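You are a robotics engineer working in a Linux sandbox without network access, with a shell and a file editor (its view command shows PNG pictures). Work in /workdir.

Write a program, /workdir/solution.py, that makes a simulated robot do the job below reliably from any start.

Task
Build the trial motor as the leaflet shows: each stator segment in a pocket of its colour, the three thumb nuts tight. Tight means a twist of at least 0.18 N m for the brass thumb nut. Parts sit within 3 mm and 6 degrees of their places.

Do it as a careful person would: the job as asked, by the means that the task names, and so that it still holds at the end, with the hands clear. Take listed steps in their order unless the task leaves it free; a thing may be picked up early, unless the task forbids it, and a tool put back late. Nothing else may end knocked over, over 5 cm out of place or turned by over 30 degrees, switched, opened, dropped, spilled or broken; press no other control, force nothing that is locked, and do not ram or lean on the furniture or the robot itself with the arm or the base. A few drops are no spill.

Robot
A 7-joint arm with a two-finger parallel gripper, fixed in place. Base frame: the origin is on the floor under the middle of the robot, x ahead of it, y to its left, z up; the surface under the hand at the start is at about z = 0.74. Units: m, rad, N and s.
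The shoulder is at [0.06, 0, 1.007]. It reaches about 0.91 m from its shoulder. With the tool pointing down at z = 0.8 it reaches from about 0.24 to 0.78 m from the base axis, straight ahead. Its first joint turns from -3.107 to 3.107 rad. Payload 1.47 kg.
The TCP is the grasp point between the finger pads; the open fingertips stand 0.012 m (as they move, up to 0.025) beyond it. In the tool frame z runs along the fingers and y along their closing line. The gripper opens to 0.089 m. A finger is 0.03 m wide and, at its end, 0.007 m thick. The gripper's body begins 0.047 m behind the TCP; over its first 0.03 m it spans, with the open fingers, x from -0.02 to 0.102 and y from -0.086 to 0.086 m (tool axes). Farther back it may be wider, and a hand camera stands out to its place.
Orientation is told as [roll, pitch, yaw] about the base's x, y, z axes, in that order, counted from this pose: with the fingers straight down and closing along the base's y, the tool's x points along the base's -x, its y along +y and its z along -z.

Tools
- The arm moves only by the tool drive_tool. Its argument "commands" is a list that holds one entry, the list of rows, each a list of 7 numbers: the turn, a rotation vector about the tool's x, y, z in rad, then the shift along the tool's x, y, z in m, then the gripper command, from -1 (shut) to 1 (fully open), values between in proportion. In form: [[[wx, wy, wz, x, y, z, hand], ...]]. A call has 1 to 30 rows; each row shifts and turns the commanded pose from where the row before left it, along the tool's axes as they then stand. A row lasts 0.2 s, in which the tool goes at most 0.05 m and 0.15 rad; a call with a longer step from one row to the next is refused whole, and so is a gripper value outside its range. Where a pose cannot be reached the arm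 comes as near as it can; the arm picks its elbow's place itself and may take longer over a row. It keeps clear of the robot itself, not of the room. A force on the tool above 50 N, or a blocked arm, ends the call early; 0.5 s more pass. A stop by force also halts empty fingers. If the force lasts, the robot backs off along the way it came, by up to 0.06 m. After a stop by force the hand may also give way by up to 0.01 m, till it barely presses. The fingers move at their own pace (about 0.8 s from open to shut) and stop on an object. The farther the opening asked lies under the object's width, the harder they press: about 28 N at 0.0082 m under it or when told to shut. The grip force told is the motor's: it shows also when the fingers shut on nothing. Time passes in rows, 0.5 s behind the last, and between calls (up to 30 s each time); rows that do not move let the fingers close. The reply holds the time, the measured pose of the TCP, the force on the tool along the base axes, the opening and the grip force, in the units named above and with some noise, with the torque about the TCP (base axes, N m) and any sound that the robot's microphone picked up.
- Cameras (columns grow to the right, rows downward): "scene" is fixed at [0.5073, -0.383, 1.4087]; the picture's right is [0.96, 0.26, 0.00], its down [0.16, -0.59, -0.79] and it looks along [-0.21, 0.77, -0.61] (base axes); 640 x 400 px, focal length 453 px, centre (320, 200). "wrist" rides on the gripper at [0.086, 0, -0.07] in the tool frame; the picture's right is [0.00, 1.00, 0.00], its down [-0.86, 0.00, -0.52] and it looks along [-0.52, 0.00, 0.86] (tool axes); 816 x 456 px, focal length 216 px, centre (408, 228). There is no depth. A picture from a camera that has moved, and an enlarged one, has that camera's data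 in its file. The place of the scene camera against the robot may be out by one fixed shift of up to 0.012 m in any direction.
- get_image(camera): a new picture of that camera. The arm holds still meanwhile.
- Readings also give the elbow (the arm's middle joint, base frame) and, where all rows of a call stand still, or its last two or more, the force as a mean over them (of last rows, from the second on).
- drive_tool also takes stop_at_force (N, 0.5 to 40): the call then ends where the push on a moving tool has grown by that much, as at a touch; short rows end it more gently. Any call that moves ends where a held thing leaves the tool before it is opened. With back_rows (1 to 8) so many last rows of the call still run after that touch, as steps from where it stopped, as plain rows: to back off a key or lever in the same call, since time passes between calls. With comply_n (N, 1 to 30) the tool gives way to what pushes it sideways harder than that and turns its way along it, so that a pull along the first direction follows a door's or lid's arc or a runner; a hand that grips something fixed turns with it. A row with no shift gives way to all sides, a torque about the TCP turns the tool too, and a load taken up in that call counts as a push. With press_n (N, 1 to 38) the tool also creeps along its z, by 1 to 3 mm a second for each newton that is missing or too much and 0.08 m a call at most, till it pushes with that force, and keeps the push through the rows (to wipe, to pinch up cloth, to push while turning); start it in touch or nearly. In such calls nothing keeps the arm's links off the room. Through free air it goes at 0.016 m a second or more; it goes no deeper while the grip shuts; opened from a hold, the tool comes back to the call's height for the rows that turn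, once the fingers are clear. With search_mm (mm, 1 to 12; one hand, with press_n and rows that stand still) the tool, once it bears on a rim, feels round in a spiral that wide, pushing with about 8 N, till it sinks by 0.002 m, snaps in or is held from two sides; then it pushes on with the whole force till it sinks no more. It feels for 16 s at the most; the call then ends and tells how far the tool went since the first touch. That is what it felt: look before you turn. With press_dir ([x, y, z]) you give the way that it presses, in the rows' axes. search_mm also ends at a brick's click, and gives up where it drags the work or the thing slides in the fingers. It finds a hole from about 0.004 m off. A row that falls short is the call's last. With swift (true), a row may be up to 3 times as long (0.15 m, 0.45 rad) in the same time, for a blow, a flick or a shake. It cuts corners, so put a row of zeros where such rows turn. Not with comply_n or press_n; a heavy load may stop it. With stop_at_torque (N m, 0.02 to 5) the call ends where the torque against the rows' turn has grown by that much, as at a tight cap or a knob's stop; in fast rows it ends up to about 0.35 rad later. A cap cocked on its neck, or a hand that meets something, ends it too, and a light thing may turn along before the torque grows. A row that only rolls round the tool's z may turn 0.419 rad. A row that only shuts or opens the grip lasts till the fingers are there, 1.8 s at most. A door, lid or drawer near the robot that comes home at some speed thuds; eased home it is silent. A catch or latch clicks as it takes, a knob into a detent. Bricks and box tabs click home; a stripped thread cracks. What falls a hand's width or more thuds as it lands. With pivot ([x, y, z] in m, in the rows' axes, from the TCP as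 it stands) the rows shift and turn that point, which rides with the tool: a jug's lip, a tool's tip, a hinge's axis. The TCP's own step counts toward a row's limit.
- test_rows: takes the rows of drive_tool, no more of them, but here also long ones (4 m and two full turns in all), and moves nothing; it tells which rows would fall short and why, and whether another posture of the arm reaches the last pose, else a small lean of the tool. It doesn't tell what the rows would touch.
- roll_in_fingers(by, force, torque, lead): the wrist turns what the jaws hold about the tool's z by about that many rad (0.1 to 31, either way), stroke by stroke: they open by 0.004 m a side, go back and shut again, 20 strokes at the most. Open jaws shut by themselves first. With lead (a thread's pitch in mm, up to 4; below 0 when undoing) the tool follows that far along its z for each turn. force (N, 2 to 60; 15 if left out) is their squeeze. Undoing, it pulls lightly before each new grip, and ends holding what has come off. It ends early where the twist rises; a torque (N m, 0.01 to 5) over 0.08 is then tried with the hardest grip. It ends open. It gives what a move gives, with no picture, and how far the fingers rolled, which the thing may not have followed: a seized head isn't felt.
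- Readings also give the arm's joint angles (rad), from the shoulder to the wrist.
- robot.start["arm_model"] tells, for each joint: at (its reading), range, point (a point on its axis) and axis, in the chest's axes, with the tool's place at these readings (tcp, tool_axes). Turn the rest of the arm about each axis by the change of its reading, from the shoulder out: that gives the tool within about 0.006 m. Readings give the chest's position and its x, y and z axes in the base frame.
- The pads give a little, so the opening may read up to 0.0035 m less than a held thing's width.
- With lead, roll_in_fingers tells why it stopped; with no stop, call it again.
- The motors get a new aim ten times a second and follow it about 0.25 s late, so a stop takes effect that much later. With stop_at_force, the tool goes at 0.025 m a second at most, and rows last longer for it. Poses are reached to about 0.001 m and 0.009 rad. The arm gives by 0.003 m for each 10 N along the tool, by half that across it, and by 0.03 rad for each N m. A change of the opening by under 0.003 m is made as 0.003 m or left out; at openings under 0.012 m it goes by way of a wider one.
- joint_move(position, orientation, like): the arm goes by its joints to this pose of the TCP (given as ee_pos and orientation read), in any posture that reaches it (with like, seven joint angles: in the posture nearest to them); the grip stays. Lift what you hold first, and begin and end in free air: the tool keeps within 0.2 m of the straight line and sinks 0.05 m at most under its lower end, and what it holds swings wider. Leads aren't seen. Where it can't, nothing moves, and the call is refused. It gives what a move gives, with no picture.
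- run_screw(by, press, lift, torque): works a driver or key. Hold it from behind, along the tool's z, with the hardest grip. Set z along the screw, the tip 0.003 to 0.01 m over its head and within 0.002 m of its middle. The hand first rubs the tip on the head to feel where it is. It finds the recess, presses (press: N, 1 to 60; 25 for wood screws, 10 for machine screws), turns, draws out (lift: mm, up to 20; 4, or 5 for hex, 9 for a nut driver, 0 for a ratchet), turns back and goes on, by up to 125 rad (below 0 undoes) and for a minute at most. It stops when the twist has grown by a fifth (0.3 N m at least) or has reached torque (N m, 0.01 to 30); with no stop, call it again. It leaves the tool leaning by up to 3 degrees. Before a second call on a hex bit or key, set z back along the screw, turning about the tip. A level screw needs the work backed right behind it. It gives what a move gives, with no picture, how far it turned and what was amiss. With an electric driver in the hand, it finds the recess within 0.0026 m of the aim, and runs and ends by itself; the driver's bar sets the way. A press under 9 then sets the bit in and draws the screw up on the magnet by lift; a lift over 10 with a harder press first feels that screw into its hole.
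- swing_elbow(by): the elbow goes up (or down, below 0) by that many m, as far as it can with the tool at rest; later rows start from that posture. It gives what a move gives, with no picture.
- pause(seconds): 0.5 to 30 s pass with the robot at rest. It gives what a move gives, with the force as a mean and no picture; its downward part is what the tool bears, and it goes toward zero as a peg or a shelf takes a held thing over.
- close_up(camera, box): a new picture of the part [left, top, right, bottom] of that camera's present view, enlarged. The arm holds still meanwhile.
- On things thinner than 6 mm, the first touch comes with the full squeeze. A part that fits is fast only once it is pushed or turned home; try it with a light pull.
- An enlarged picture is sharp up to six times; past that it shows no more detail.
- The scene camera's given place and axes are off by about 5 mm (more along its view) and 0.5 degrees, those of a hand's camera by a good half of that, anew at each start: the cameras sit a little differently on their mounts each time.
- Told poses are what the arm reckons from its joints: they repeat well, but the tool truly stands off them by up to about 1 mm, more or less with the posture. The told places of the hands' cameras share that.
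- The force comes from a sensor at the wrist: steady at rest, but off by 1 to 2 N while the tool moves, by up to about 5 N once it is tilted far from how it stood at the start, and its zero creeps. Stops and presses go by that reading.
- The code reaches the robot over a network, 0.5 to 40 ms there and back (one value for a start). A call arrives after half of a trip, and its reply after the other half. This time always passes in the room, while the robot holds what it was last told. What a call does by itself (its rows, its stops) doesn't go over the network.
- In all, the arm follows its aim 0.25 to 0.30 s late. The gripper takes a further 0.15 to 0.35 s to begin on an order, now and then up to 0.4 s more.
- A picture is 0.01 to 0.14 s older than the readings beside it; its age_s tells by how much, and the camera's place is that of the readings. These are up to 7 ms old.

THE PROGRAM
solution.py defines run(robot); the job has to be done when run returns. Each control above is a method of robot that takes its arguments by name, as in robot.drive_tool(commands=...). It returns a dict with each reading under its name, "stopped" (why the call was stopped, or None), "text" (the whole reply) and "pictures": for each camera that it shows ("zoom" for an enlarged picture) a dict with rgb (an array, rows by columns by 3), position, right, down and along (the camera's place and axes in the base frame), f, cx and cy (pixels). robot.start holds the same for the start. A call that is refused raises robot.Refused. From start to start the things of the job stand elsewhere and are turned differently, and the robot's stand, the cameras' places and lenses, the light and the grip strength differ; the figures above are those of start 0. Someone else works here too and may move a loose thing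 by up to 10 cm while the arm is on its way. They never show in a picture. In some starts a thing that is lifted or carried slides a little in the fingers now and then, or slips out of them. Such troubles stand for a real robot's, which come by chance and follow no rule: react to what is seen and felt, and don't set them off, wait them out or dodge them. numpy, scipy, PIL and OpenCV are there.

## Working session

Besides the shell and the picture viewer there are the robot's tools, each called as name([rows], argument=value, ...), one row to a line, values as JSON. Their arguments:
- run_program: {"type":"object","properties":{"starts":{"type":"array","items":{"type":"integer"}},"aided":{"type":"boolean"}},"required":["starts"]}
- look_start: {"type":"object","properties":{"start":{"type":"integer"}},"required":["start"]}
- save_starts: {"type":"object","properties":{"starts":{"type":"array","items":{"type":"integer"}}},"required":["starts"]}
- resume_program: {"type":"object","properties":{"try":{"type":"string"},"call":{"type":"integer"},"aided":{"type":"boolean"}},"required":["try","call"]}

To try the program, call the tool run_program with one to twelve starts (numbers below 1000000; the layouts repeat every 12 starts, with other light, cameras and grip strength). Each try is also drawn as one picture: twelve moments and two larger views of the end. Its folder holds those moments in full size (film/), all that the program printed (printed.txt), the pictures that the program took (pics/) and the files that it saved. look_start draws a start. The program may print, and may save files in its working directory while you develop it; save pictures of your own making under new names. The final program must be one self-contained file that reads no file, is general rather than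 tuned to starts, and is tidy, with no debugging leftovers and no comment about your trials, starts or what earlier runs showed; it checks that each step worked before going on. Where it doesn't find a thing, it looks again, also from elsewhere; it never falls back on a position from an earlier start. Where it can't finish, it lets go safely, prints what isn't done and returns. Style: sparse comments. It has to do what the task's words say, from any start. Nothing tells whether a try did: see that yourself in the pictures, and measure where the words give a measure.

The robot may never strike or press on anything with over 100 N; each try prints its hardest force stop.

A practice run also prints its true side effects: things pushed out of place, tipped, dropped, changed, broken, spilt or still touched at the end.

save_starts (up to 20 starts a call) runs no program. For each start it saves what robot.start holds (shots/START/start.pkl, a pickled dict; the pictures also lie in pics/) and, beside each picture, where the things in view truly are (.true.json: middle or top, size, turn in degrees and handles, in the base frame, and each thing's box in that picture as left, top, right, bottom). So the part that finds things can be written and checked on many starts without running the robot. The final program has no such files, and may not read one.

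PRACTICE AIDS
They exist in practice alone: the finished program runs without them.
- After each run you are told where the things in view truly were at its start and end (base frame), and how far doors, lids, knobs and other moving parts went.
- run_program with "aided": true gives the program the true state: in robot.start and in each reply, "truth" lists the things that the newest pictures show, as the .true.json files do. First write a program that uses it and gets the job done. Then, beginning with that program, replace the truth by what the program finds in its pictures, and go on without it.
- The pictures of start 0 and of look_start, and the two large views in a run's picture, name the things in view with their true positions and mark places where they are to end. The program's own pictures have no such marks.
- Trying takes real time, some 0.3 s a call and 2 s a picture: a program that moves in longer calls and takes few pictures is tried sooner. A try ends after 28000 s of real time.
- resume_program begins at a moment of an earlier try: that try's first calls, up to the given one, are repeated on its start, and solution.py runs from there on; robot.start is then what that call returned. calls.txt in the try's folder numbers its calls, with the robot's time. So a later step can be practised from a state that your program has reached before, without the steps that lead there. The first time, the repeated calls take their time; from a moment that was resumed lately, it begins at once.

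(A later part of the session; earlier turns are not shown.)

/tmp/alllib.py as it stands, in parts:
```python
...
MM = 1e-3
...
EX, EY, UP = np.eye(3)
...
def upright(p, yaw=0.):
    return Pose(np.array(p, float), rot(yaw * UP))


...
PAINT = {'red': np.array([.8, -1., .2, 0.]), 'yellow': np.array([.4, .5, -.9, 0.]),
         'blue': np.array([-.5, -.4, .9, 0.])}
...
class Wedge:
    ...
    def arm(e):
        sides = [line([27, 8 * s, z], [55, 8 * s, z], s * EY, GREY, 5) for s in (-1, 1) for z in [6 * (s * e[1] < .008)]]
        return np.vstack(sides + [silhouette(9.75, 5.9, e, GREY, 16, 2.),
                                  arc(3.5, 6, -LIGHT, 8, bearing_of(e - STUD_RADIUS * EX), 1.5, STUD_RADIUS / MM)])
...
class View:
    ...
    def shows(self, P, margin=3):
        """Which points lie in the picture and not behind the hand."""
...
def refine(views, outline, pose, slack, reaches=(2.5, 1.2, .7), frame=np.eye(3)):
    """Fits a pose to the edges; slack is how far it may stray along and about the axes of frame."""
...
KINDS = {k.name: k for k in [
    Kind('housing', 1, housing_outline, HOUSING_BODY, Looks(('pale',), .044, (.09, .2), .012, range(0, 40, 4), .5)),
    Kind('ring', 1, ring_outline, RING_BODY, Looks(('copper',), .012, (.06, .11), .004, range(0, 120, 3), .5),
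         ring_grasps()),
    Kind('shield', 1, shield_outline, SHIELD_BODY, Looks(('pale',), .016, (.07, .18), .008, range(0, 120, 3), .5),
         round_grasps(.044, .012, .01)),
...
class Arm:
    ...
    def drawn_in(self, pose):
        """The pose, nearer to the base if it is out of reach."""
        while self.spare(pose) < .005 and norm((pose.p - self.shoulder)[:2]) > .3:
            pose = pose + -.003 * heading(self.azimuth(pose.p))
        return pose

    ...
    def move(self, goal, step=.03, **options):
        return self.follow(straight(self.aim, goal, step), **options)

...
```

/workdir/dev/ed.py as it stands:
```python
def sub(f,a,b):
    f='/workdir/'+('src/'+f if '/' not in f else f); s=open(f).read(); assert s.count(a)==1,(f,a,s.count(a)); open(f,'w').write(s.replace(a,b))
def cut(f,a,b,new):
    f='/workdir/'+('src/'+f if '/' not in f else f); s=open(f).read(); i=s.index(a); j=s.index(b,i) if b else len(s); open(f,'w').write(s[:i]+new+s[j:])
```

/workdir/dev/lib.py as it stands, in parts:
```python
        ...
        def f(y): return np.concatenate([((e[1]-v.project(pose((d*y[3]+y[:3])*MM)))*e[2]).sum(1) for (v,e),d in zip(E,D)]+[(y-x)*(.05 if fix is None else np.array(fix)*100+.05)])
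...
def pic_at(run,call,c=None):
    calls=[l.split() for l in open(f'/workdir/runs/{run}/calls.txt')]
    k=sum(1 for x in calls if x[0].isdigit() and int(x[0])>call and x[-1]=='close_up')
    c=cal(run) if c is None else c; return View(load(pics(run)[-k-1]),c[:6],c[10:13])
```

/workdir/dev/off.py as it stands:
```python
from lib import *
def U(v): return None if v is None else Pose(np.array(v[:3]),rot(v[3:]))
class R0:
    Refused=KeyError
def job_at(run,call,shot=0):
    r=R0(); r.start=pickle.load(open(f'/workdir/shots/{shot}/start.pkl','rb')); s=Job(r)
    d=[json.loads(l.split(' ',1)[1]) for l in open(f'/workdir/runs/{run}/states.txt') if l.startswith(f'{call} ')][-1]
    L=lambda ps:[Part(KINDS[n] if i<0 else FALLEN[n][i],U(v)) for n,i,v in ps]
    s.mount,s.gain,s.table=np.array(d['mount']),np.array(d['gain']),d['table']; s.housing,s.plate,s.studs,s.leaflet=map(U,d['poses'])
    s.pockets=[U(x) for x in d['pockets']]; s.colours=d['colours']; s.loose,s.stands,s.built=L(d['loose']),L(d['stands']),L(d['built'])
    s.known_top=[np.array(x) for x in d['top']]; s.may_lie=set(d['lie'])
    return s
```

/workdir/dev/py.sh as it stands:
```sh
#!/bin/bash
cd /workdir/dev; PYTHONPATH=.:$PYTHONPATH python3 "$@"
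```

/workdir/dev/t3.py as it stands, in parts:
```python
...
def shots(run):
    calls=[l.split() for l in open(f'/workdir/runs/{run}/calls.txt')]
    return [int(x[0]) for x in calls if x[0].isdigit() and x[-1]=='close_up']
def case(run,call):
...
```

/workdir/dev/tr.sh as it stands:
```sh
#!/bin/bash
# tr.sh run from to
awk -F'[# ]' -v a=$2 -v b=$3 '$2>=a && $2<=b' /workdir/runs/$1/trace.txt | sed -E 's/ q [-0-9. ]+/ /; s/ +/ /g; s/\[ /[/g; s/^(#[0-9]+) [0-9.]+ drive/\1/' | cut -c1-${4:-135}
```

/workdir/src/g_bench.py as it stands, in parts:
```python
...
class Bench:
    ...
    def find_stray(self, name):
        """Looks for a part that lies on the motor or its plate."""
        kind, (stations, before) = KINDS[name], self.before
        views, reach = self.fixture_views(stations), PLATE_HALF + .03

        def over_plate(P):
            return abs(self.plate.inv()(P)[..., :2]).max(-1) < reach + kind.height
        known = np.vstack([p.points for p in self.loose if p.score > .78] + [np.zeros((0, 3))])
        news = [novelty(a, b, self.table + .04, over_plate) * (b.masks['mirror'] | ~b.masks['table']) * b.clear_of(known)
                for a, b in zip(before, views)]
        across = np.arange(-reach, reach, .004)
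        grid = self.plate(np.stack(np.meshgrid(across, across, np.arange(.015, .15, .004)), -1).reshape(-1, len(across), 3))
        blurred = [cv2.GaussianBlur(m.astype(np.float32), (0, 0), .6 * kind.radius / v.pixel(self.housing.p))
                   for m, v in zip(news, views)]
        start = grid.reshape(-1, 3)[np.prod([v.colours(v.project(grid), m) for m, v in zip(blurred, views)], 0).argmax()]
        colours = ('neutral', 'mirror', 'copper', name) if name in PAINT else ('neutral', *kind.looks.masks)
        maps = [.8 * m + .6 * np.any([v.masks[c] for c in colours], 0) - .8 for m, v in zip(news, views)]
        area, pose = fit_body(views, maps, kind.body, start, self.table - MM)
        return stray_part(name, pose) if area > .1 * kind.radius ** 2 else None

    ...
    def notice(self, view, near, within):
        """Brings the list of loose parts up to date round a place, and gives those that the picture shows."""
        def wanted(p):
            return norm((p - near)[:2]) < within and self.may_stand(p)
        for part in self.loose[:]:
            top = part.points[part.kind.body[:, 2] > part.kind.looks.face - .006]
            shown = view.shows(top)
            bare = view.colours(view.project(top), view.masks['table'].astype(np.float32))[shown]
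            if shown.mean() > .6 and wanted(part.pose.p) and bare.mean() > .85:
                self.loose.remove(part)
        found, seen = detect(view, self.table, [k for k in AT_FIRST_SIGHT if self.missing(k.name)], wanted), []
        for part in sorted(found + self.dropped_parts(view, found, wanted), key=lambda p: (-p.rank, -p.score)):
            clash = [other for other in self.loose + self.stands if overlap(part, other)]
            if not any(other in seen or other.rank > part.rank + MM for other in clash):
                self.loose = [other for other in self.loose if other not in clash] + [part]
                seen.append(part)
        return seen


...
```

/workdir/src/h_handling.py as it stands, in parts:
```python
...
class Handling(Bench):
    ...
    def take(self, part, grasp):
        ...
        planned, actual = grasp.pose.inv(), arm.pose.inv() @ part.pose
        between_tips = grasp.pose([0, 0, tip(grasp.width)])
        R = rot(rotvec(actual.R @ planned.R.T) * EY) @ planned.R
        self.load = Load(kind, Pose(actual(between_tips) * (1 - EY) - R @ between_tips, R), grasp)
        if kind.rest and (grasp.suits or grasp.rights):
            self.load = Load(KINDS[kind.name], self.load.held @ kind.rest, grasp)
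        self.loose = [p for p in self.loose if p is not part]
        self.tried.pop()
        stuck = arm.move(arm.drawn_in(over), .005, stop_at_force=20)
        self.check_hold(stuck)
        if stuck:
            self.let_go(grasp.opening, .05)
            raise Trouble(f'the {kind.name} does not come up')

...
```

View /workdir/v/a.png

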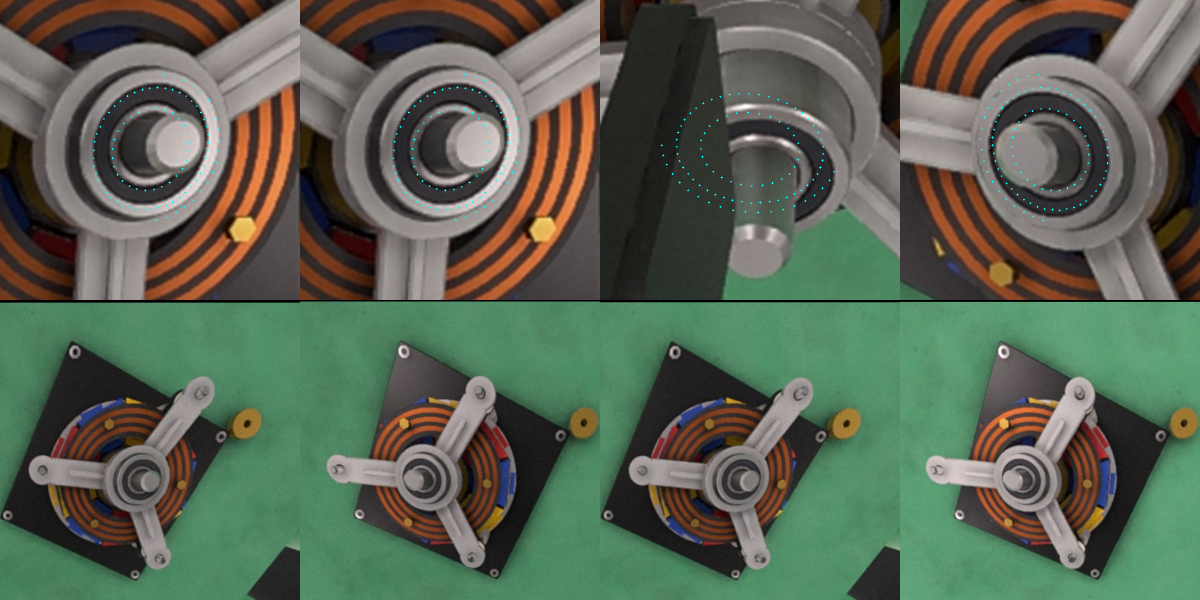

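```bash
cd /workdir; dev/tr.sh 051_start1050 511 548 | cut -c1-150; awk '/---- nut/{f=1} f{print}' runs/051_start1050/log.txt | cut -c1-140 | head -24; sed -n '512,520p' runs/051_start1050/calls.txt
```

```text
#511 5 [378.2 448.3 946. ] [0.2 -0.2 -59.9] F [0.1 -0.1 -0.4] T [1. 0. 0.] w14.8 g0 
#512 9 [366.2 356.8 953.9] [0. 11.5 -56.5] F [0. -0.2 -0.2] T [3. 0. -1.] w88.9 g0 
#514 10 [466.1 422.9 953.9] [0. 11.5 -56.5] F [0. -0.2 -0.2] T [2. 0. -1.] w88.9 g0 
#515 2 [467.3 422.3 954.9] [0. 11.5 -56.6] F [-0.4 -0.3 -0.3] T [4. -6. -2.] w88.9 g0 
#516 2 [466.3 423.7 954. ] [0. 11.5 -56.5] F [-0.3 -0.3 -0.1] T [4. -5. -2.] w88.9 g0 
#517 2 [467. 422.9 954.1] [0. 11.5 -56.5] F [-0.3 -0.4 -0.1] T [5. -4. -1.] w88.9 g0 
#519 17 [500.9 64.1 825.1] [-0.1 0.2 -94.1] F [-0.3 -0.2 0. ] T [1. -5. 0.] w42.4 g0 
#521 3 [499.2 64.2 787.7] [0.1 0.1 -99. ] F [-0.4 -0.1 -0.2] T [1. -6. 0.] w42.4 g0 
#522 2 [500.8 66.2 788.5] [0.2 0.1 -99. ] F [-0.4 -0.4 -0.1] T [5. -7. 1.] w42.4 g0 
#523 2 [500. 65.1 789.8] [-0.3 0.1 -98.5] F [-0.3 -0.5 -0.3] T [7. -4. -1.] w42.4 g0 
#524 2 [499.9 65.2 788.7] [0.1 -0.4 -98.5] F [-0.2 -0.1 -0.2] T [1. -2. 0.] w42.4 g0 
#525 2 [500.8 64.6 788.7] [0.2 0.1 -99. ] F [-0.2 0. -0.1] T [-1. -2. -1.] w42.4 g0 
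#526 7 [500.3 64.9 771.9] [0.2 0.1 -99. ] F [-0.3 0. -0.1] T [-1. -6. 0.] w42.4 g0 
#527 1 [500.6 64.7 771.8] [-0.1 0.1 -99. ] F [-0.5 -0.3 -0.1] T [4. -6. 0.] w25.5 g28 
#528 4 [500.3 64.9 788.7] [-0.1 0.1 -99. ] F [-0.4 -0.3 -0.7] T [4. -6. 0.] w25.5 g28 
#529 17 [418.7 394.1 897. ] [0. 0.4 -60.1] F [-0.2 -0.1 -0.4] T [-1. -4. 0.] w25.5 g28 
#531 2 [416.6 393.7 888.6] [0. -0.3 -60.2] F [-0.2 -0.2 -0.4] T [2. -2. 1.] w25.5 g27 
#532 2 [416.1 394.8 888.6] [0. 0. -59.8] F [-0.4 -0.1 -0.4] T [1. -6. 0.] w25.5 g28 
#533 7 [416.4 394.1 877.9] [0. 0. -59.9] F [-0.5 -0.3 0.3] T [-2. -6. -2.] w25.5 g28 stopped in row 6: the force on the tool changed by
#534 963.3 roll_ 0 [416.6 393.7 875.5] [0.1 0.2 103.1] F [-0.1 -0.1 0.1] T [1. -2. 0.] w38.7 g0 
#535 2 [416.5 393.9 872.3] [-0.1 -0.3 103.1] F [0.1 -0.3 -0.2] T [4. 1. 0.] w38.7 g0 
#536 1013.8 roll_ 0 [416.7 393.4 870.8] [-0.6 0.5 78.1] F [-0.2 -0.1 -0.1] T [0. -4. 0.] w38.7 g0 
#537 2 [416.6 394.6 872.9] [0.2 -0.3 78.1] F [-0.1 -0.4 -0.1] T [4. -3. 0.] w38.7 g0 
#538 1073.0 roll_ 0 [416.6 393.9 871.4] [-0.3 -0.5 149.4] F [0. 0. -0.1] T [0. 0. 0.] w38.7 g0 the twist at the wrist rose to the torqu
#539 1 [416.6 393.9 871.4] [-0.3 -0.5 149.4] F [0.1 -0.1 0. ] T [1. 1. 0.] w38.7 g0 
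#540 5 [416.7 393.5 941.8] [-0.3 -0.5 149.4] F [0. 0. -0.1] T [0. 0. 0.] w38.7 g0 
#542 11 [324. 524.4 954.3] [0. 11.4 165.8] F [-0.1 0. -0.1] T [0. -2. -1.] w88.4 g0 
#544 10 [294.9 407.8 954. ] [0. 11.4 165.8] F [0. -0.1 -0.1] T [1. 0. 0.] w88.4 g0 
#546 17 [550.2 98.8 825.8] [0.1 0.1 122.4] F [-0.1 0. 0. ] T [-2. -2. -1.] w42.4 g0 
#548 3 [549.8 99.1 788.5] [0.1 0.1 116. ] F [0. 0.1 -0.1] T [-3. 0. -1.] w42.4 g0 
#518 ---- nut
#520 t903 notice nut96(500,65) nut88(550,99) | 3
#520 t903 approach nut96(500,65) lean 0.00 tw -1.3 cost 0.0 open 42 suits 1 rights () 
#528 t914 take w25.5 F[-0.4 -0.3 -0.7] q[-0.4  0.2 -1.4]
#530 t918 measure_load  0.97>0.97 d[-0.7  0.   0.1] r[-0.   0.1 -0. ] w25.5 
#533 t922 foot 106.0 F[-0.5 -0.3  0.3]
   roll 13.003 5 [416.6 393.7 875.5]
   roll 13.003 5 [416.7 393.4 870.8]
   !! #538 roll_in_fingers the twist at the wrist rose to the torque asked for
   roll 11.868 6 [416.6 393.9 871.4]
#538 t1073 turn 37.9
#541 t1075 inspect nut 0.66 high 0.0 
#545 ---- nut
#547 t1086 notice nut94(550,99) nut93(642,186) | 2
#547 t1086 approach nut94(550,99) lean 0.00 tw 1.3 cost 0.0 open 42 suits 1 rights () 
#551 t1092 take w25.5 F[ 0.  -0.2 -0.6] q[-0.1  0.1  1.3]
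#553 t1097 measure_load  0.96>0.96 d[-0.7  0.3  0.1] r[-0.   0.1 -0. ] w25.5 
#556 t1101 foot 105.3 F[-0.1  0.   0.5]
   roll 13.003 5 [311.8 443.  875.7]
   roll 13.003 5 [311.6 442.9 871.2]
   !! #561 roll_in_fingers the twist at the wrist rose to the torque asked for
   roll 11.711 6 [312.  443.  870.1]
#561 t1262 turn 37.7
#564 t1265 inspect nut 0.91 high -1.0 
512 892.7 s drive_tool
513 892.8 s close_up
514 895.4 s drive_tool
515 896.3 s drive_tool
516 897.3 s drive_tool
517 898.3 s drive_tool
518 898.3 s close_up
519 903.4 s drive_tool
520 903.4 s close_up
```

```bash
cd /workdir; cat > dev/t2.py <<'E'
from t3 import *
run='051_start1050'; s=job_at(run,518,0); sh=[c for c in shots(run) if c>505]
k=KINDS['bearing']; seat=upright(s.housing.p+.104*UP,0)
for c in sh:
    v=pic_at(run,c)
    if not v.shows(seat([[0,0,.016]])).all(): continue
    sc,pose=max((refine([v],k.outline,seat+h*UP,(.002,.002,.003,.004,.004,.02)) for h in np.arange(0,.02,.003)),key=lambda f:f[0])
    print(c,'%.2f'%sc,(pose.p-seat.p)*1e3,v.eye)
for a,b in zip(sh,sh[1:]):
    vs=[pic_at(run,c) for c in (a,b)]
    if all(v.eye[2]>1.03 for v in vs) and b-a<7:
        sc,pose=max((refine(vs,k.outline,seat+h*UP,(.002,.002,.003,.004,.004,.02)) for h in np.arange(0,.02,.003)),key=lambda f:f[0])
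        print('pair',a,b,'%.2f'%sc,(pose.p-seat.p)*1e3)
E
dev/py.sh t2.py; ls runs/051_start1050/film | head -20;  awk '/---- nut/{f=1} f{print}' runs/051_start1050/log.txt | cut -c1-140 | tail -22
```

```text
513 0.92 [-0.34  1.06 -1.69] [0.33 0.41 1.04]
518 0.69 [-0.17 -0.06 -0.55] [0.43 0.48 1.04]
541 0.44 [-1.09 -2.01  6.1 ] [0.49 0.35 1.01]
543 0.75 [-0.23 -1.71  5.44] [0.39 0.51 1.04]
545 0.74 [-1.19 -1.17  5.18] [0.36 0.39 1.04]
564 0.79 [-1.62 -1.38  4.86] [0.39 0.47 1.01]
566 0.77 [-0.54 -1.4   5.69] [0.39 0.51 1.04]
568 0.74 [-1.53 -1.28  5.49] [0.36 0.39 1.04]
576 0.27 [ 0.29 -0.84  6.6 ] [0.46 0.57 0.97]
590 0.69 [-1.13 -1.4   5.93] [0.46 0.45 1.01]
592 0.80 [-0.85 -1.76  5.46] [0.39 0.51 1.04]
594 0.75 [-1.68 -1.08  5.03] [0.36 0.39 1.04]
pair 513 518 0.48 [-0.14 -0.02 -0.43]
pair 543 545 0.45 [0.02 0.05 9.41]
pair 566 568 0.44 [-0.25  0.08  8.96]
pair 592 594 0.42 [-1.27 -0.37  2.48]
00_0s.png
01_52s.png
02_112s.png
03_160s.png
04_221s.png
05_311s.png
06_488s.png
07_672s.png
08_877s.png
09_1073s.png
10_1340s.png
11_1534s.png
#570 t1276 notice nut95(643,185) | 1
#570 t1276 approach nut95(643,185) lean 0.00 tw 1.2 cost 0.0 open 42 suits 1 rights () 
#574 t1282 take w26.5 F[-0.4 -0.3 -0.6] q[ 0.  -0.   1.2]
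#576 t1286 measure_load  0.90>0.90 d[-1.1  0.   0.2] r[ 0.  0. -0.] w26.5 
#578 t1289 foot 106.6 F[ 0.  -0.4  0.4]
   roll 13.003 6 [406.5 509.6 876.2]
   roll 13.003 6 [406.5 510.  871.5]
   roll 13.003 6 [407.  509.4 871.2]
   !! #587 roll_in_fingers the twist at the wrist rose to the torque asked for
   roll 0.175 2 [406.  510.  872.6]
#587 t1461 turn 39.2
#590 t1463 inspect nut 0.78 high -0.6 
   !! #598 roll_in_fingers the twist at the wrist rose to the torque asked for
   roll 0.017 2 [416.7 393.8 870.9]
#598 t1487 turn 0.0
   !! #604 roll_in_fingers the twist at the wrist rose to the torque asked for
   roll 0.367 2 [310.7 443.4 870.7]
#604 t1508 turn 0.4
   !! #610 roll_in_fingers the twist at the wrist rose to the torque asked for
   roll 0.349 2 [406.5 509.3 870.4]
#610 t1530 turn 0.3
cpu 54
```

```bash
cd /workdir; cat > solution.py <<'E'
def show(robot,tag):
    r=robot.get_image(camera='scene')
    print(tag,r.get('t'),[(t['name'][:12],[round(x,4) for x in t['centre']],t.get('tilt')) for t in r['truth'] if any(k in t['name'] for k in('rotor','bearing','shield'))])
def run(robot):
    show(robot,'start')
    for i in range(4):
        r=robot.roll_in_fingers(by=3.2,force=15.,torque=.28,lead=1.)
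        show(robot,i)
E
```

```text
(no output)
```

resume_program(try="051_start1050", call=533, aided=true)

```text
start 1050: the program ran to its end; ended at 982 s after 9 calls; force stops 0; side effects: none; picture: runs/052_start1050/film.png
truly, at the start (base frame, m): trial motor housing middle [0.378, 0.449, 0.794], turned -45.0 degrees; red stator segment middle [0.221, 0.427, 0.762], turned -35.0 degrees; yellow stator segment middle [0.294, 0.251, 0.762], turned -129.0 degrees; blue stator segment middle [0.015, 0.661, 0.762], turned -30.0 degrees; red stator segment middle [0.333, 0.675, 0.762], turned 76.0 degrees; yellow stator segment middle [0.175, 0.39, 0.762], turned -96.0 degrees; blue stator segment middle [0.445, 0.589, 0.762], turned 31.0 degrees; red stator segment middle [0.16, 0.811, 0.762], turned 131.0 degrees; yellow stator segment middle [0.258, 0.725, 0.762], turned 5.0 degrees; blue stator segment middle [0.484, 0.542, 0.762], turned -9.0 degrees; motor bearing middle [0.281, 0.346, 0.748], turned -173.0 degrees; motor bearing middle [0.16, 0.53, 0.748], turned 113.0 degrees; magnet rotor middle [0.788, 0.199, 0.764], turned -119.0 degrees; terminal ring middle [0.431, 0.208, 0.749], turned -177.0 degrees; three-armed end shield middle [0.573, 0.37, 0.749], turned -73.0 degrees; white spacer middle [0.724, 0.355, 0.748], turned -71.0 degrees
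truly, at the end (base frame, m): trial motor housing middle [0.378, 0.449, 0.794], turned -45.0 degrees; red stator segment middle [0.407, 0.479, 0.792], turned -45.0 degrees; blue stator segment middle [0.419, 0.453, 0.792], turned -85.0 degrees; yellow stator segment middle [0.412, 0.425, 0.792], turned -125.0 degrees; red stator segment middle [0.389, 0.41, 0.792], turned -165.0 degrees; yellow stator segment middle [0.342, 0.432, 0.792], turned 115.0 degrees; blue stator segment middle [0.361, 0.412, 0.792], turned 155.0 degrees; motor bearing middle [0.378, 0.45, 0.852], turned -179.0 degrees; magnet rotor middle [0.378, 0.449, 0.819], turned -140.0 degrees; terminal ring middle [0.37, 0.441, 0.822], turned -165.0 degrees; three-armed end shield middle [0.39, 0.445, 0.843], turned -45.0 degrees; white spacer middle [0.416, 0.394, 0.826], turned -38.0 degrees; white spacer middle [0.406, 0.51, 0.826], turned -44.0 degrees; white spacer middle [0.311, 0.443, 0.826], turned 41.0 degrees; brass thumb nut middle [0.551, 0.099, 0.748], turned 129.0 degrees; brass thumb nut middle [0.644, 0.186, 0.748], turned -109.0 degrees
start None [('motor bearin', [0.378, 0.45, 0.852], 0), ('motor bearin', [0.378, 0.449, 0.77], 0), ('magnet rotor', [0.378, 0.449, 0.819], 0), ('three-armed ', [0.39, 0.445, 0.843], 0)]
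0 None [('motor bearin', [0.378, 0.45, 0.852], 0), ('motor bearin', [0.378, 0.449, 0.77], 0), ('magnet rotor', [0.378, 0.449, 0.819], 0), ('three-armed ', [0.39, 0.445, 0.843], 0)]
1 None [('motor bearin', [0.378, 0.45, 0.852], 0), ('motor bearin', [0.378, 0.449, 0.77], 0), ('magnet rotor', [0.378, 0.449, 0.819], 0), ('three-armed ', [0.39, 0.445, 0.843], 0)]
2 None [('motor bearin', [0.378, 0.45, 0.852], 0), ('motor bearin', [0.378, 0.449, 0.77], 0), ('magnet rotor', [0.378, 0.449, 0.819], 0), ('three-armed ', [0.39, 0.445, 0.843], 0)]
3 None [('motor bearin', [0.378, 0.45, 0.852], 0), ('motor bearin', [0.378, 0.449, 0.77], 0), ('magnet rotor', [0.378, 0.449, 0.819], 0), ('three-armed ', [0.39, 0.445, 0.843], 0)]
```

```bash
cd /workdir; cat > solution.py <<'E'
def run(robot):
    r=robot.get_image(camera='scene')
    print([(t['name'][:12],t['centre'],t.get('tilt'),t['yaw']) for t in r['truth'] if any(k in t['name'] for k in('rotor','bearing','shield'))])
E
```

```text
(no output)
```

resume_program(try="051_start1050", call=536, aided=true)

```text
start 1050: the program ran to its end; ended at 1014 s after 1 calls; force stops 0; side effects: none; picture: runs/053_start1050/film.png
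truly, at the start (base frame, m): trial motor housing middle [0.378, 0.449, 0.794], turned -45.0 degrees; red stator segment middle [0.221, 0.427, 0.762], turned -35.0 degrees; yellow stator segment middle [0.294, 0.251, 0.762], turned -129.0 degrees; blue stator segment middle [0.015, 0.661, 0.762], turned -30.0 degrees; red stator segment middle [0.333, 0.675, 0.762], turned 76.0 degrees; yellow stator segment middle [0.175, 0.39, 0.762], turned -96.0 degrees; blue stator segment middle [0.445, 0.589, 0.762], turned 31.0 degrees; red stator segment middle [0.16, 0.811, 0.762], turned 131.0 degrees; yellow stator segment middle [0.258, 0.725, 0.762], turned 5.0 degrees; blue stator segment middle [0.484, 0.542, 0.762], turned -9.0 degrees; motor bearing middle [0.281, 0.346, 0.748], turned -173.0 degrees; motor bearing middle [0.16, 0.53, 0.748], turned 113.0 degrees; magnet rotor middle [0.788, 0.199, 0.764], turned -119.0 degrees; terminal ring middle [0.431, 0.208, 0.749], turned -177.0 degrees; three-armed end shield middle [0.573, 0.37, 0.749], turned -73.0 degrees; white spacer middle [0.724, 0.355, 0.748], turned -71.0 degrees
truly, at the end (base frame, m): trial motor housing middle [0.378, 0.449, 0.794], turned -45.0 degrees; blue stator segment middle [0.419, 0.453, 0.792], turned -85.0 degrees; red stator segment middle [0.34, 0.459, 0.792], turned 75.0 degrees; red stator segment middle [0.389, 0.41, 0.792], turned -165.0 degrees; yellow stator segment middle [0.342, 0.432, 0.792], turned 115.0 degrees; blue stator segment middle [0.361, 0.412, 0.792], turned 155.0 degrees; motor bearing middle [0.378, 0.45, 0.852], turned -179.0 degrees; magnet rotor middle [0.378, 0.449, 0.819], turned -140.0 degrees; terminal ring middle [0.37, 0.441, 0.822], turned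 -165.0 degrees; three-armed end shield middle [0.39, 0.445, 0.843], turned -45.0 degrees; white spacer middle [0.416, 0.394, 0.826], turned -38.0 degrees; white spacer middle [0.406, 0.51, 0.826], turned -44.0 degrees; white spacer middle [0.311, 0.443, 0.826], turned 41.0 degrees; brass thumb nut middle [0.551, 0.099, 0.748], turned 129.0 degrees; brass thumb nut middle [0.644, 0.186, 0.748], turned -109.0 degrees; brass thumb nut middle [0.417, 0.394, 0.85], turned -88.0 degrees
[('motor bearin', [0.378, 0.45, 0.852], 0, -179.0), ('magnet rotor', [0.378, 0.449, 0.819], 0, -140.0), ('three-armed ', [0.39, 0.445, 0.843], 0, -45.0)]
```

```bash
cd /workdir; tail -32 runs/051_start1044/log.txt | cut -c1-135; for f in runs/0[345]*/log.txt; do awk -v r=$(basename $(dirname $f)) '/----/{k=$NF} /fit area/{a=$3} /find_stray \[/{print k,a,r}' $f; done | sort -k1,1 -k2,2n | awk '{printf "%s %s(%s) ", ($1!=p?"\n"$1:""), $2, substr($3,1,3) substr($3,10); p=$1}' | cut -c1-420
```

```text
#301 t544 measure_load  0.84>0.84 d[ 0.8  0.  -0.1] r[ 0. -0. -0.] w30.0 
#304 t550 foot 39.2 F[-1.   0.4 -1.1]
#307 t552 inspect blue 0.68 high 1.0 
#311 ---- blue
#313 t564 notice blu/3/78(54,739) | 11
#313 t564 approach blu/3/78(54,739) lean 0.35 tw -0.0 cost 2.7 open 50 suits 0 rights () 
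#321 t578 take w32.4 F[-1.2  1.  -1.6] q[-0.3  0.4 -0.3]
#325 t588 put_down blu/3/100(72,609) q[-0.4  0.4 -0.3]
#327 t591 notice blu/3/80(72,609) | 11
#327 t591 approach blu/3/80(72,609) lean 0.43 tw 0.1 cost 0.0 open 46 suits 0 rights (1.05,) 
#332 t601 take w30.0 F[-0.6  0.7 -1.7] q[-0.3 -0.   0.2]
#337 t614 put_down blu100(70,529) q[ 0.4  0.1 -0.3]
   joint_move #340 [ 1.5  0.1  0.   1.7 -0.   1.3  0. ]
#342 t625 notice blu86(70,531) | 11
#342 t625 approach blu86(70,531) lean 0.00 tw 0.1 cost 0.0 open 46 suits 1 rights () 
#347 t632 take w30.0 F[-1.   0.8 -1.7] q[ 0.  -0.   0.1]
   !! #348 drive_tool stopped in row 18: the held thing left the tool; the commanded pose is now the measured one
#351 t640 notice shi76(498,377) rin93(349,264) blu/3/68(158,467) bea97(236,366) | 12
   fit area 735 start [165.6 465.8 762.6] tilt 10
#357 t649 find_stray [173.2 465.5 739. ] size [41.1 41.5 49.7] 
#362 t663 take RAISES the blue is not between the fingers [166.5 472.1 798.6] w61.7
#365 t668 notice rin100(349,264) blu/3/76(152,482) bea95(236,366) | 13
   fit area 483 start [171.2 477.2 766.6] tilt 171
#373 t679 find_stray [154.7 489.7 739.2] size [39.8 43.6 49.7] 
#379 t694 take RAISES the blue is not between the fingers [154.9 480.8 782.7] w61.2
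#382 t701 notice blu/3/75(154,483) bea95(236,366) | 13
   fit area 574 start [171.2 477.2 762.6] tilt 82
#386 t709 find_stray [157.1 484.6 738.6] size [55.4 52.  36.9] 
#392 t724 take w55.9 F[-1.4  0.8 -1.2] q[ 0.  -0.  -0.4]
#396 t735 put_down blu/-1/100(71,534) q[ 0.1 -0.  -0.1]
#396 ---- blue
cpu 63

bearing 033_start41()  033_start41()  033_start41()  71(0501044)  74(0471019)  143(0461017)  227(0501044)  256(0501044) 
blue 409(0471018)  483(0511044)  574(0511044)  735(0511044)  823(04239)  862(04239)  872(04239)  875(04239)  875(04239)  878(04239) 
nut 44(0511049)  142(0511049)  142(0511049)  145(0511049)  146(0511049)  148(0511049)  150(0511049)  154(0511049)  155(0511049)  155(0511049)  156(0511049)  159(0511049)  159(0511049)  164(0511049)  167(0511049)  310(0461014) 
red 032_start16()  032_start16()  032_start16()  032_start16()  032_start16()  032_start16()  032_start16()  033_start46()  033_start46()  100(0451006)  160(04216)  288(0501040)  290(04239)  290(0501040)  292(0501040)  295(0501040)  311(04239)  346(04216)  362(04216)  365(04239)  414(04216)  465(04216)  494(04216)  521(04239)  522(04216)  574(04239)  606(0471021)  824(0471021) 
ring 583(0501041)  626(0501041) 
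rotor 559(0501044)  849(0471018) 
shield 862(0511049) 
yellow 032_start3()  128(0451010)  280(0501040)  327(0511040)  338(0511040)  366(04216)  527(0481025)  573(0481025)  701(04239) 
```

```bash
cd /workdir; cat > dev/e1.py <<'E'
from ed import *
f='g_bench.py'
sub(f,"[p.points for p in self.loose if p.score > .78] + [np.zeros((0, 3))]","[p.points for p in self.loose] + [np.zeros((0, 3))]")
sub(f,"        colours = ('neutral', 'mirror', 'copper', name) if name in PAINT else ('neutral', *kind.looks.masks)\n",
"        colours = kind.looks.masks + (('neutral', 'mirror', 'copper') if name in PAINT else ('copper',) if name == 'nut' else ('neutral',))\n")
sub(f,"if area > .1 * kind.radius ** 2 else None","if area > max(.1 * kind.radius ** 2, 30 * MM ** 2) else None")
sub(f,"part.kind.body[:, 2] > part.kind.looks.face - .006]","part.kind.body[:, 2] > min(part.kind.looks.face, part.kind.height) - .006]")
f='h_handling.py'
sub(f,"stuck = arm.move(arm.drawn_in(over), .005, stop_at_force=20)","stuck = arm.move(arm.drawn_in(over), .005, stop_at_force=5 if grasp.doubt and part.rank < .015 else 20)")
E
dev/py.sh e1.py; cat > dev/t5.py <<'E'
from t3 import *
import lib
fb=lib.fit_body; last=[]
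def spy(*a):
    r=fb(*a); last.append(r[0]); return r
lib.fit_body=spy
for run,call in [('051_start1049',614),('051_start1049',634),('051_start1049',671),('046_start1014',628),('046_start1017',462)]:
    s,name,now=case(run,call); s.loose=[]; p=s.find_stray(name); print(run,call,name,p and p.pose.p*1e3,last[-1]*1e6)
E
dev/py.sh t5.py
```

```text
051_start1049 614 nut None -107.39224
051_start1049 634 nut [465.04 485.61 797.39] 130.26793
051_start1049 671 nut [461.3  483.67 800.69] 133.49721
046_start1014 628 nut [470.23 376.72 741.  ] 318.74713
046_start1017 462 bearing [370.41 421.01 749.45] 158.30447
```

```bash
cd /workdir; wc -l src/*; cat dev/build.sh
```

```text
   91 src/a_head.py
  302 src/b_shapes.py
  215 src/c_view.py
  276 src/d_kinds.py
   53 src/e_calib.py
  190 src/f_arm.py
  318 src/g_bench.py
  254 src/h_handling.py
  259 src/z_job.py
 1958 total
#!/bin/bash
# usage: build.sh [extra.py ...]
cd /workdir
cat src/[a-z]_*.py "$@" > solution.py
python3 -m py_compile solution.py && wc -l solution.py
```

```bash
cd /workdir; cat src/z_job.py
```

```text
# ---------------------------------------------------------------- the job

NUT_TORQUE = .28
NUDGES = np.array([[0, 0, 0], [0, 0, 0], [0, 0, 0], [1, 0, 0], [-.5, .87, 0], [-.5, -.87, 0]]) * MM


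@dataclass
class Fit:
    """How a part goes in. The heights are those of its foot over the table."""
    kind: str
    home: float         # where it rests
    entry: float        # where it may first touch
    caught: float       # below this it has found its seat
    release: float      # the opening that lets it go
    pusher: float       # the opening for pressing on it
    top: float          # the face that is pressed on, over its foot
    drop: float = 0.    # how far it slides home by itself
    force: float = 8.   # the push that sets it in
    firm: float = 14.   # the push that brings it home

    @property
    def press_fit(self):
        return self.firm > 20


LEAFLET_STEPS = [
    Fit('bearing', .022, .044, .0292, .04, 0., .016, firm=44.),
    *[Fit(colour, .03, .074, .046, .038, 0., .044, drop=.009) for colour in ('red', 'yellow', 'blue') for _ in range(3)],
    Fit('rotor', .02, .074, .03, .034, 0., .118, drop=.0005),
    Fit('ring', .074, .1085, .09, .028, .07, .011, force=10.),
    *[Fit('spacer', .078, .1085, .097, .025, .01, .016, force=6.)] * 3,
    Fit('shield', .094, .138, .101, .056, .033, .018),
    Fit('bearing', .104, .138, .135, .042, .015, .016, firm=35.),
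    *[Fit('nut', .1, .1085, .1072, .04, .04, .016, force=4.)] * 3]


class Job(Handling):
    """Goes through the leaflet's steps."""

    def __init__(self, robot):
        super().__init__(robot)
        self.seat, self.regrasps = None, 0

    def seats(self, fit):
        """The poses that the part may end in."""
        if fit.kind in PAINT:
            poses = [p for p, c in zip(self.pockets, self.colours) if c == fit.kind]
        elif fit.kind in ('ring', 'shield'):
            poses = [self.studs @ upright([0, 0, 0], a) for a in THIRDS]
        else:
            places = self.studs(STUD_RADIUS * heading(THIRDS)) if fit.kind in ('spacer', 'nut') else [self.housing.p]
            poses = [upright(p, a) for p in places for a in ALL_ROUND]
        poses = [pose + fit.home * UP for pose in poses]
        return [pose for pose in poses if all(p.kind.name != fit.kind or norm(pose.p - p.pose.p) > .01 for p in self.built)]

    def choose_seat(self, fit):
        on_part, points = self.load.held.inv(), self.obstacles()
        options = [(self.strain(s @ on_part) + cramped(self.gap(s @ on_part + fit.drop * UP, fit.release, points)), s)
                   for s in self.seats(fit) if self.arm.reaches(s @ on_part)]
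        if not options:
            raise Trouble(f'the {fit.kind} is held the wrong way for its seat')
        return min(options, key=lambda o: o[0])[1]

    def foot(self):
        return (self.arm.pose @ self.load.held).p[2] - self.table

    def line_up(self, fit, seat):
        """Sees how the part lies in the fingers, and gives the hand's pose that puts it on its seat."""
        doubtful = not self.measure_load(.13 if self.regrasps < 2 else .25)
        held = self.load.held
        doubtful |= fit.kind == 'nut' and (held.tilt > .05 or norm(held.p[:2]) > .002)
        goal = seat @ held.inv()
        if doubtful and self.regrasps < 4 or not self.arm.reaches(goal):
            self.regrasps += 1
            raise Trouble(f'the {fit.kind} has slid in the fingers')
        return goal

    def insert(self, fit, seat):
        """Lowers the held part into its seat till it is caught there."""
        arm = self.arm
        near, clear = ((fit.entry - fit.home + h) * UP for h in (.008, .016))
        self.travel(seat @ self.load.held.inv() + clear)
        for nudge in NUDGES:
            goal = self.line_up(fit, seat) + nudge
            if apart(arm.pose, goal)[1] < .06:
                self.settle(goal + near)
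                self.check_hold(arm.feel(goal + fit.drop * UP, fit.force))
                if self.foot() < fit.caught:
                    return
            self.drive(straight(arm.aim, goal + clear, .015, .06) + [goal + clear])
        raise Trouble(f'the {fit.kind} does not go into its seat')

    def leave(self, fit, seat):
        """Takes the caught part as far as the hold on it allows, and lets go."""
        goal, self.load = seat @ self.load.held.inv(), None
        if fit.press_fit:
            self.push(goal.p + max(0., self.arm.pose.p[2] - .005 - goal.p[2]) * UP, 15)
        elif fit.kind == 'nut':
            self.turn(seat)
        self.let_go(fit.release, .07)

    def push(self, goal, limit):
        """Pushes straight down till the TCP is at the goal or the force at its limit, and eases off."""
        arm = self.arm
        R, out = arm.pose.R, heading(arm.azimuth(goal))
        for _ in range(30):
            step = min(.004, (limit - arm.force[2]) / 1700, arm.pose.p[2] - goal[2] + .001)
            if arm.pose.p[2] < goal[2] or arm.force[2] > limit - 1.2:
                break
            side = (.5 * (goal - arm.pose.p) + arm.force / 4000) * FLAT - .15 * step * out
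            if arm.move(arm.aim + (side - step * UP)):
                break
        arm.follow(straight(arm.aim, Pose(goal * FLAT + arm.pose.p[2] * UP, R), .01))

    def come_over(self, fit, seat, tips, anew=False):
        """Goes over a seated part, and gives the pose in which the fingertips are that high over its foot."""
        arm, points = self.arm, np.vstack([self.obstacles(), seat(KINDS[fit.kind].body)])
        poses = [Pose(seat.p + (tips + tip(fit.pusher)) * UP, hand(a)) for a in seat.yaw + ALL_ROUND]
        goal = min(filter(arm.reaches, poses), key=lambda p: self.strain(p) + 2 * anew * abs(np.cos(p.yaw - arm.pose.yaw))
                   + cramped(self.gap(p + .003 * UP, fit.pusher, points)))
        over = goal + (fit.entry - fit.home + fit.top - tips + .005) * UP
        arm.grip(fit.pusher)
        self.travel(over)
        self.settle(over)
        return goal

    def press(self, fit, seat, attempt):
        """Presses on the part, harder and from another side each time, and feels how high it then stands."""
        arm = self.arm
        level = self.come_over(fit, seat, fit.top, attempt > 0)
        down = level + -.005 * UP
        if arm.feel(down, 4):
            self.push(down.p, min(44, fit.firm + 4 * attempt))
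            self.rise(.005)
            arm.feel(down, 3)
        proud = arm.pose.p[2] - level.p[2]
        self.rise(.06)
        return proud

    def turn(self, seat):
        """Turns the nut between the fingers till it is tight, and tells how far they rolled."""
        arm, rolled, stalls = self.arm, 0., 0
        for _ in range(6):
            reply = self.robot.roll_in_fingers(by=13., force=15., torque=NUT_TORQUE, lead=1.)
            stopped = arm.read(reply) or ''
            arm.aim, arm.asked = arm.pose, arm.width
            rolled += reply['fingers rolled']
            if arm.width < .02:
                self.lost = seat.p
                raise Trouble('the nut is not between the fingers')
            stalls += any(float(torque) > .21 for torque in re.findall(r'slip, at about ([\d.]+) N m', stopped))
            if 'twist at the wrist rose' in stopped or stalls > 1:
                return rolled
            self.settle(Pose(seat.p + (.0075 + tip(.026)) * UP, hand(arm.pose.yaw)))
        raise Trouble('the nut does not get tight')

    def tighten(self, fit, seat):
        """Takes a nut that is on its stud, and turns it tight."""
        goal = self.come_over(fit, seat, .006)
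        if self.arm.feel(goal, 5):
            raise Trouble('the fingers do not get round the nut')
        rolled = self.turn(seat)
        self.let_go(fit.release, .07)
        return rolled

    def inspect(self, fit, seat):
        """How high the picture shows the part over its seat; None if it does not show it there."""
        kind, arm = KINDS[fit.kind], self.arm
        if norm((arm.pose.p - seat.p)[:2]) > .02 or arm.pose.tilt > .2:
            self.travel(Pose(seat.p + (kind.height + .09) * UP, hand(arm.azimuth(seat.p))))
        view = self.view(seat([0, 0, kind.looks.face]), 1.7 if kind.radius > .05 else 2.5)
        score, pose = max((refine([view], kind.outline, seat + h * UP, (.0004, .0004, .003, .004, .004, .02))
                           for h in np.arange(0, fit.entry - fit.home + .004, .004)), key=lambda f: f[0])
        return pose.p[2] - seat.p[2] if score > .5 else None

    def secure(self, fit, seat):
        """Makes sure that the part sits right down in its seat."""
        for attempt in range(8 if fit.press_fit else 4):
            proud = None if fit.press_fit else self.inspect(fit, seat)
            if proud is not None and -.0035 < proud < .002:
                return
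            if fit.kind == 'nut':
                if self.tighten(fit, seat) < 2 and proud is None:
                    return
                continue
            proud = self.press(fit, seat, attempt)
            if -.0035 < proud < .0015 + .0002 * attempt:
                return
            if proud < 0:
                break
        self.seat, self.lost = None, seat.p
        raise Trouble(f'the {fit.kind} does not sit right')

    def recover(self, fit):
        """Empties the hand after a step has gone wrong, and finds out where the part is."""
        if self.load:
            self.put_down()
            self.seat = None
        self.rise_to(.19)
        if self.lost is not None:
            if not self.seat or norm((self.lost - self.seat.p)[:2]) > .05 or self.inspect(fit, self.seat) is None:
                self.seat = None
                self.look_round(fit.kind, self.lost)
                self.clear_fixture(fit.kind)
            self.lost = None

    def mount_part(self, fit):
        if not self.seat:
            self.fetch(fit.kind, self.seats(fit))
            self.seat = self.choose_seat(fit)
            self.insert(fit, self.seat)
            self.leave(fit, self.seat)
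        self.secure(fit, self.seat)
        self.remember_fixture()
        self.built.append(Part(KINDS[fit.kind], self.seat))
        self.seat, self.regrasps, self.searches = None, 0, 0

    def check_nuts(self, fit):
        """Brings each nut to its torque once more, now that all three bear on the shield."""
        for part in self.built:
            if part.kind.name == 'nut':
                self.tighten(fit, part.pose)

    def persist(self, step, fit):
        for attempt in range(16):
            try:
                if attempt:
                    self.recover(fit)
                return step(fit)
            except (Trouble, self.robot.Refused) as trouble:
                print(f'Trying again, as {trouble}.')
        raise Trouble(f'the step with the {fit.kind} keeps failing')

    def build(self):
        self.explore()
        for fit in LEAFLET_STEPS[len(self.built):]:
            self.persist(self.mount_part, fit)
        self.persist(self.check_nuts, LEAFLET_STEPS[-1])

    def withdraw(self):
        """Leaves the hand empty and clear of everything."""
        for _ in range(4):
            try:
                if self.load:
                    self.put_down()
                return self.rise_to(.25)
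            except (Trouble, self.robot.Refused) as trouble:
                print(f'The hand is not clear yet, as {trouble}.')


def run(robot):
    job = Job(robot)
    try:
        job.build()
        print('The motor is built, and its nuts are tight.')
    except (Trouble, Missing, robot.Refused) as trouble:
        left = [fit.kind for fit in LEAFLET_STEPS[len(job.built):]] + ['the last check of the nuts']
        print(f'Stopped, as {trouble}. Not done: {", ".join(left)}.')
    job.withdraw()
```

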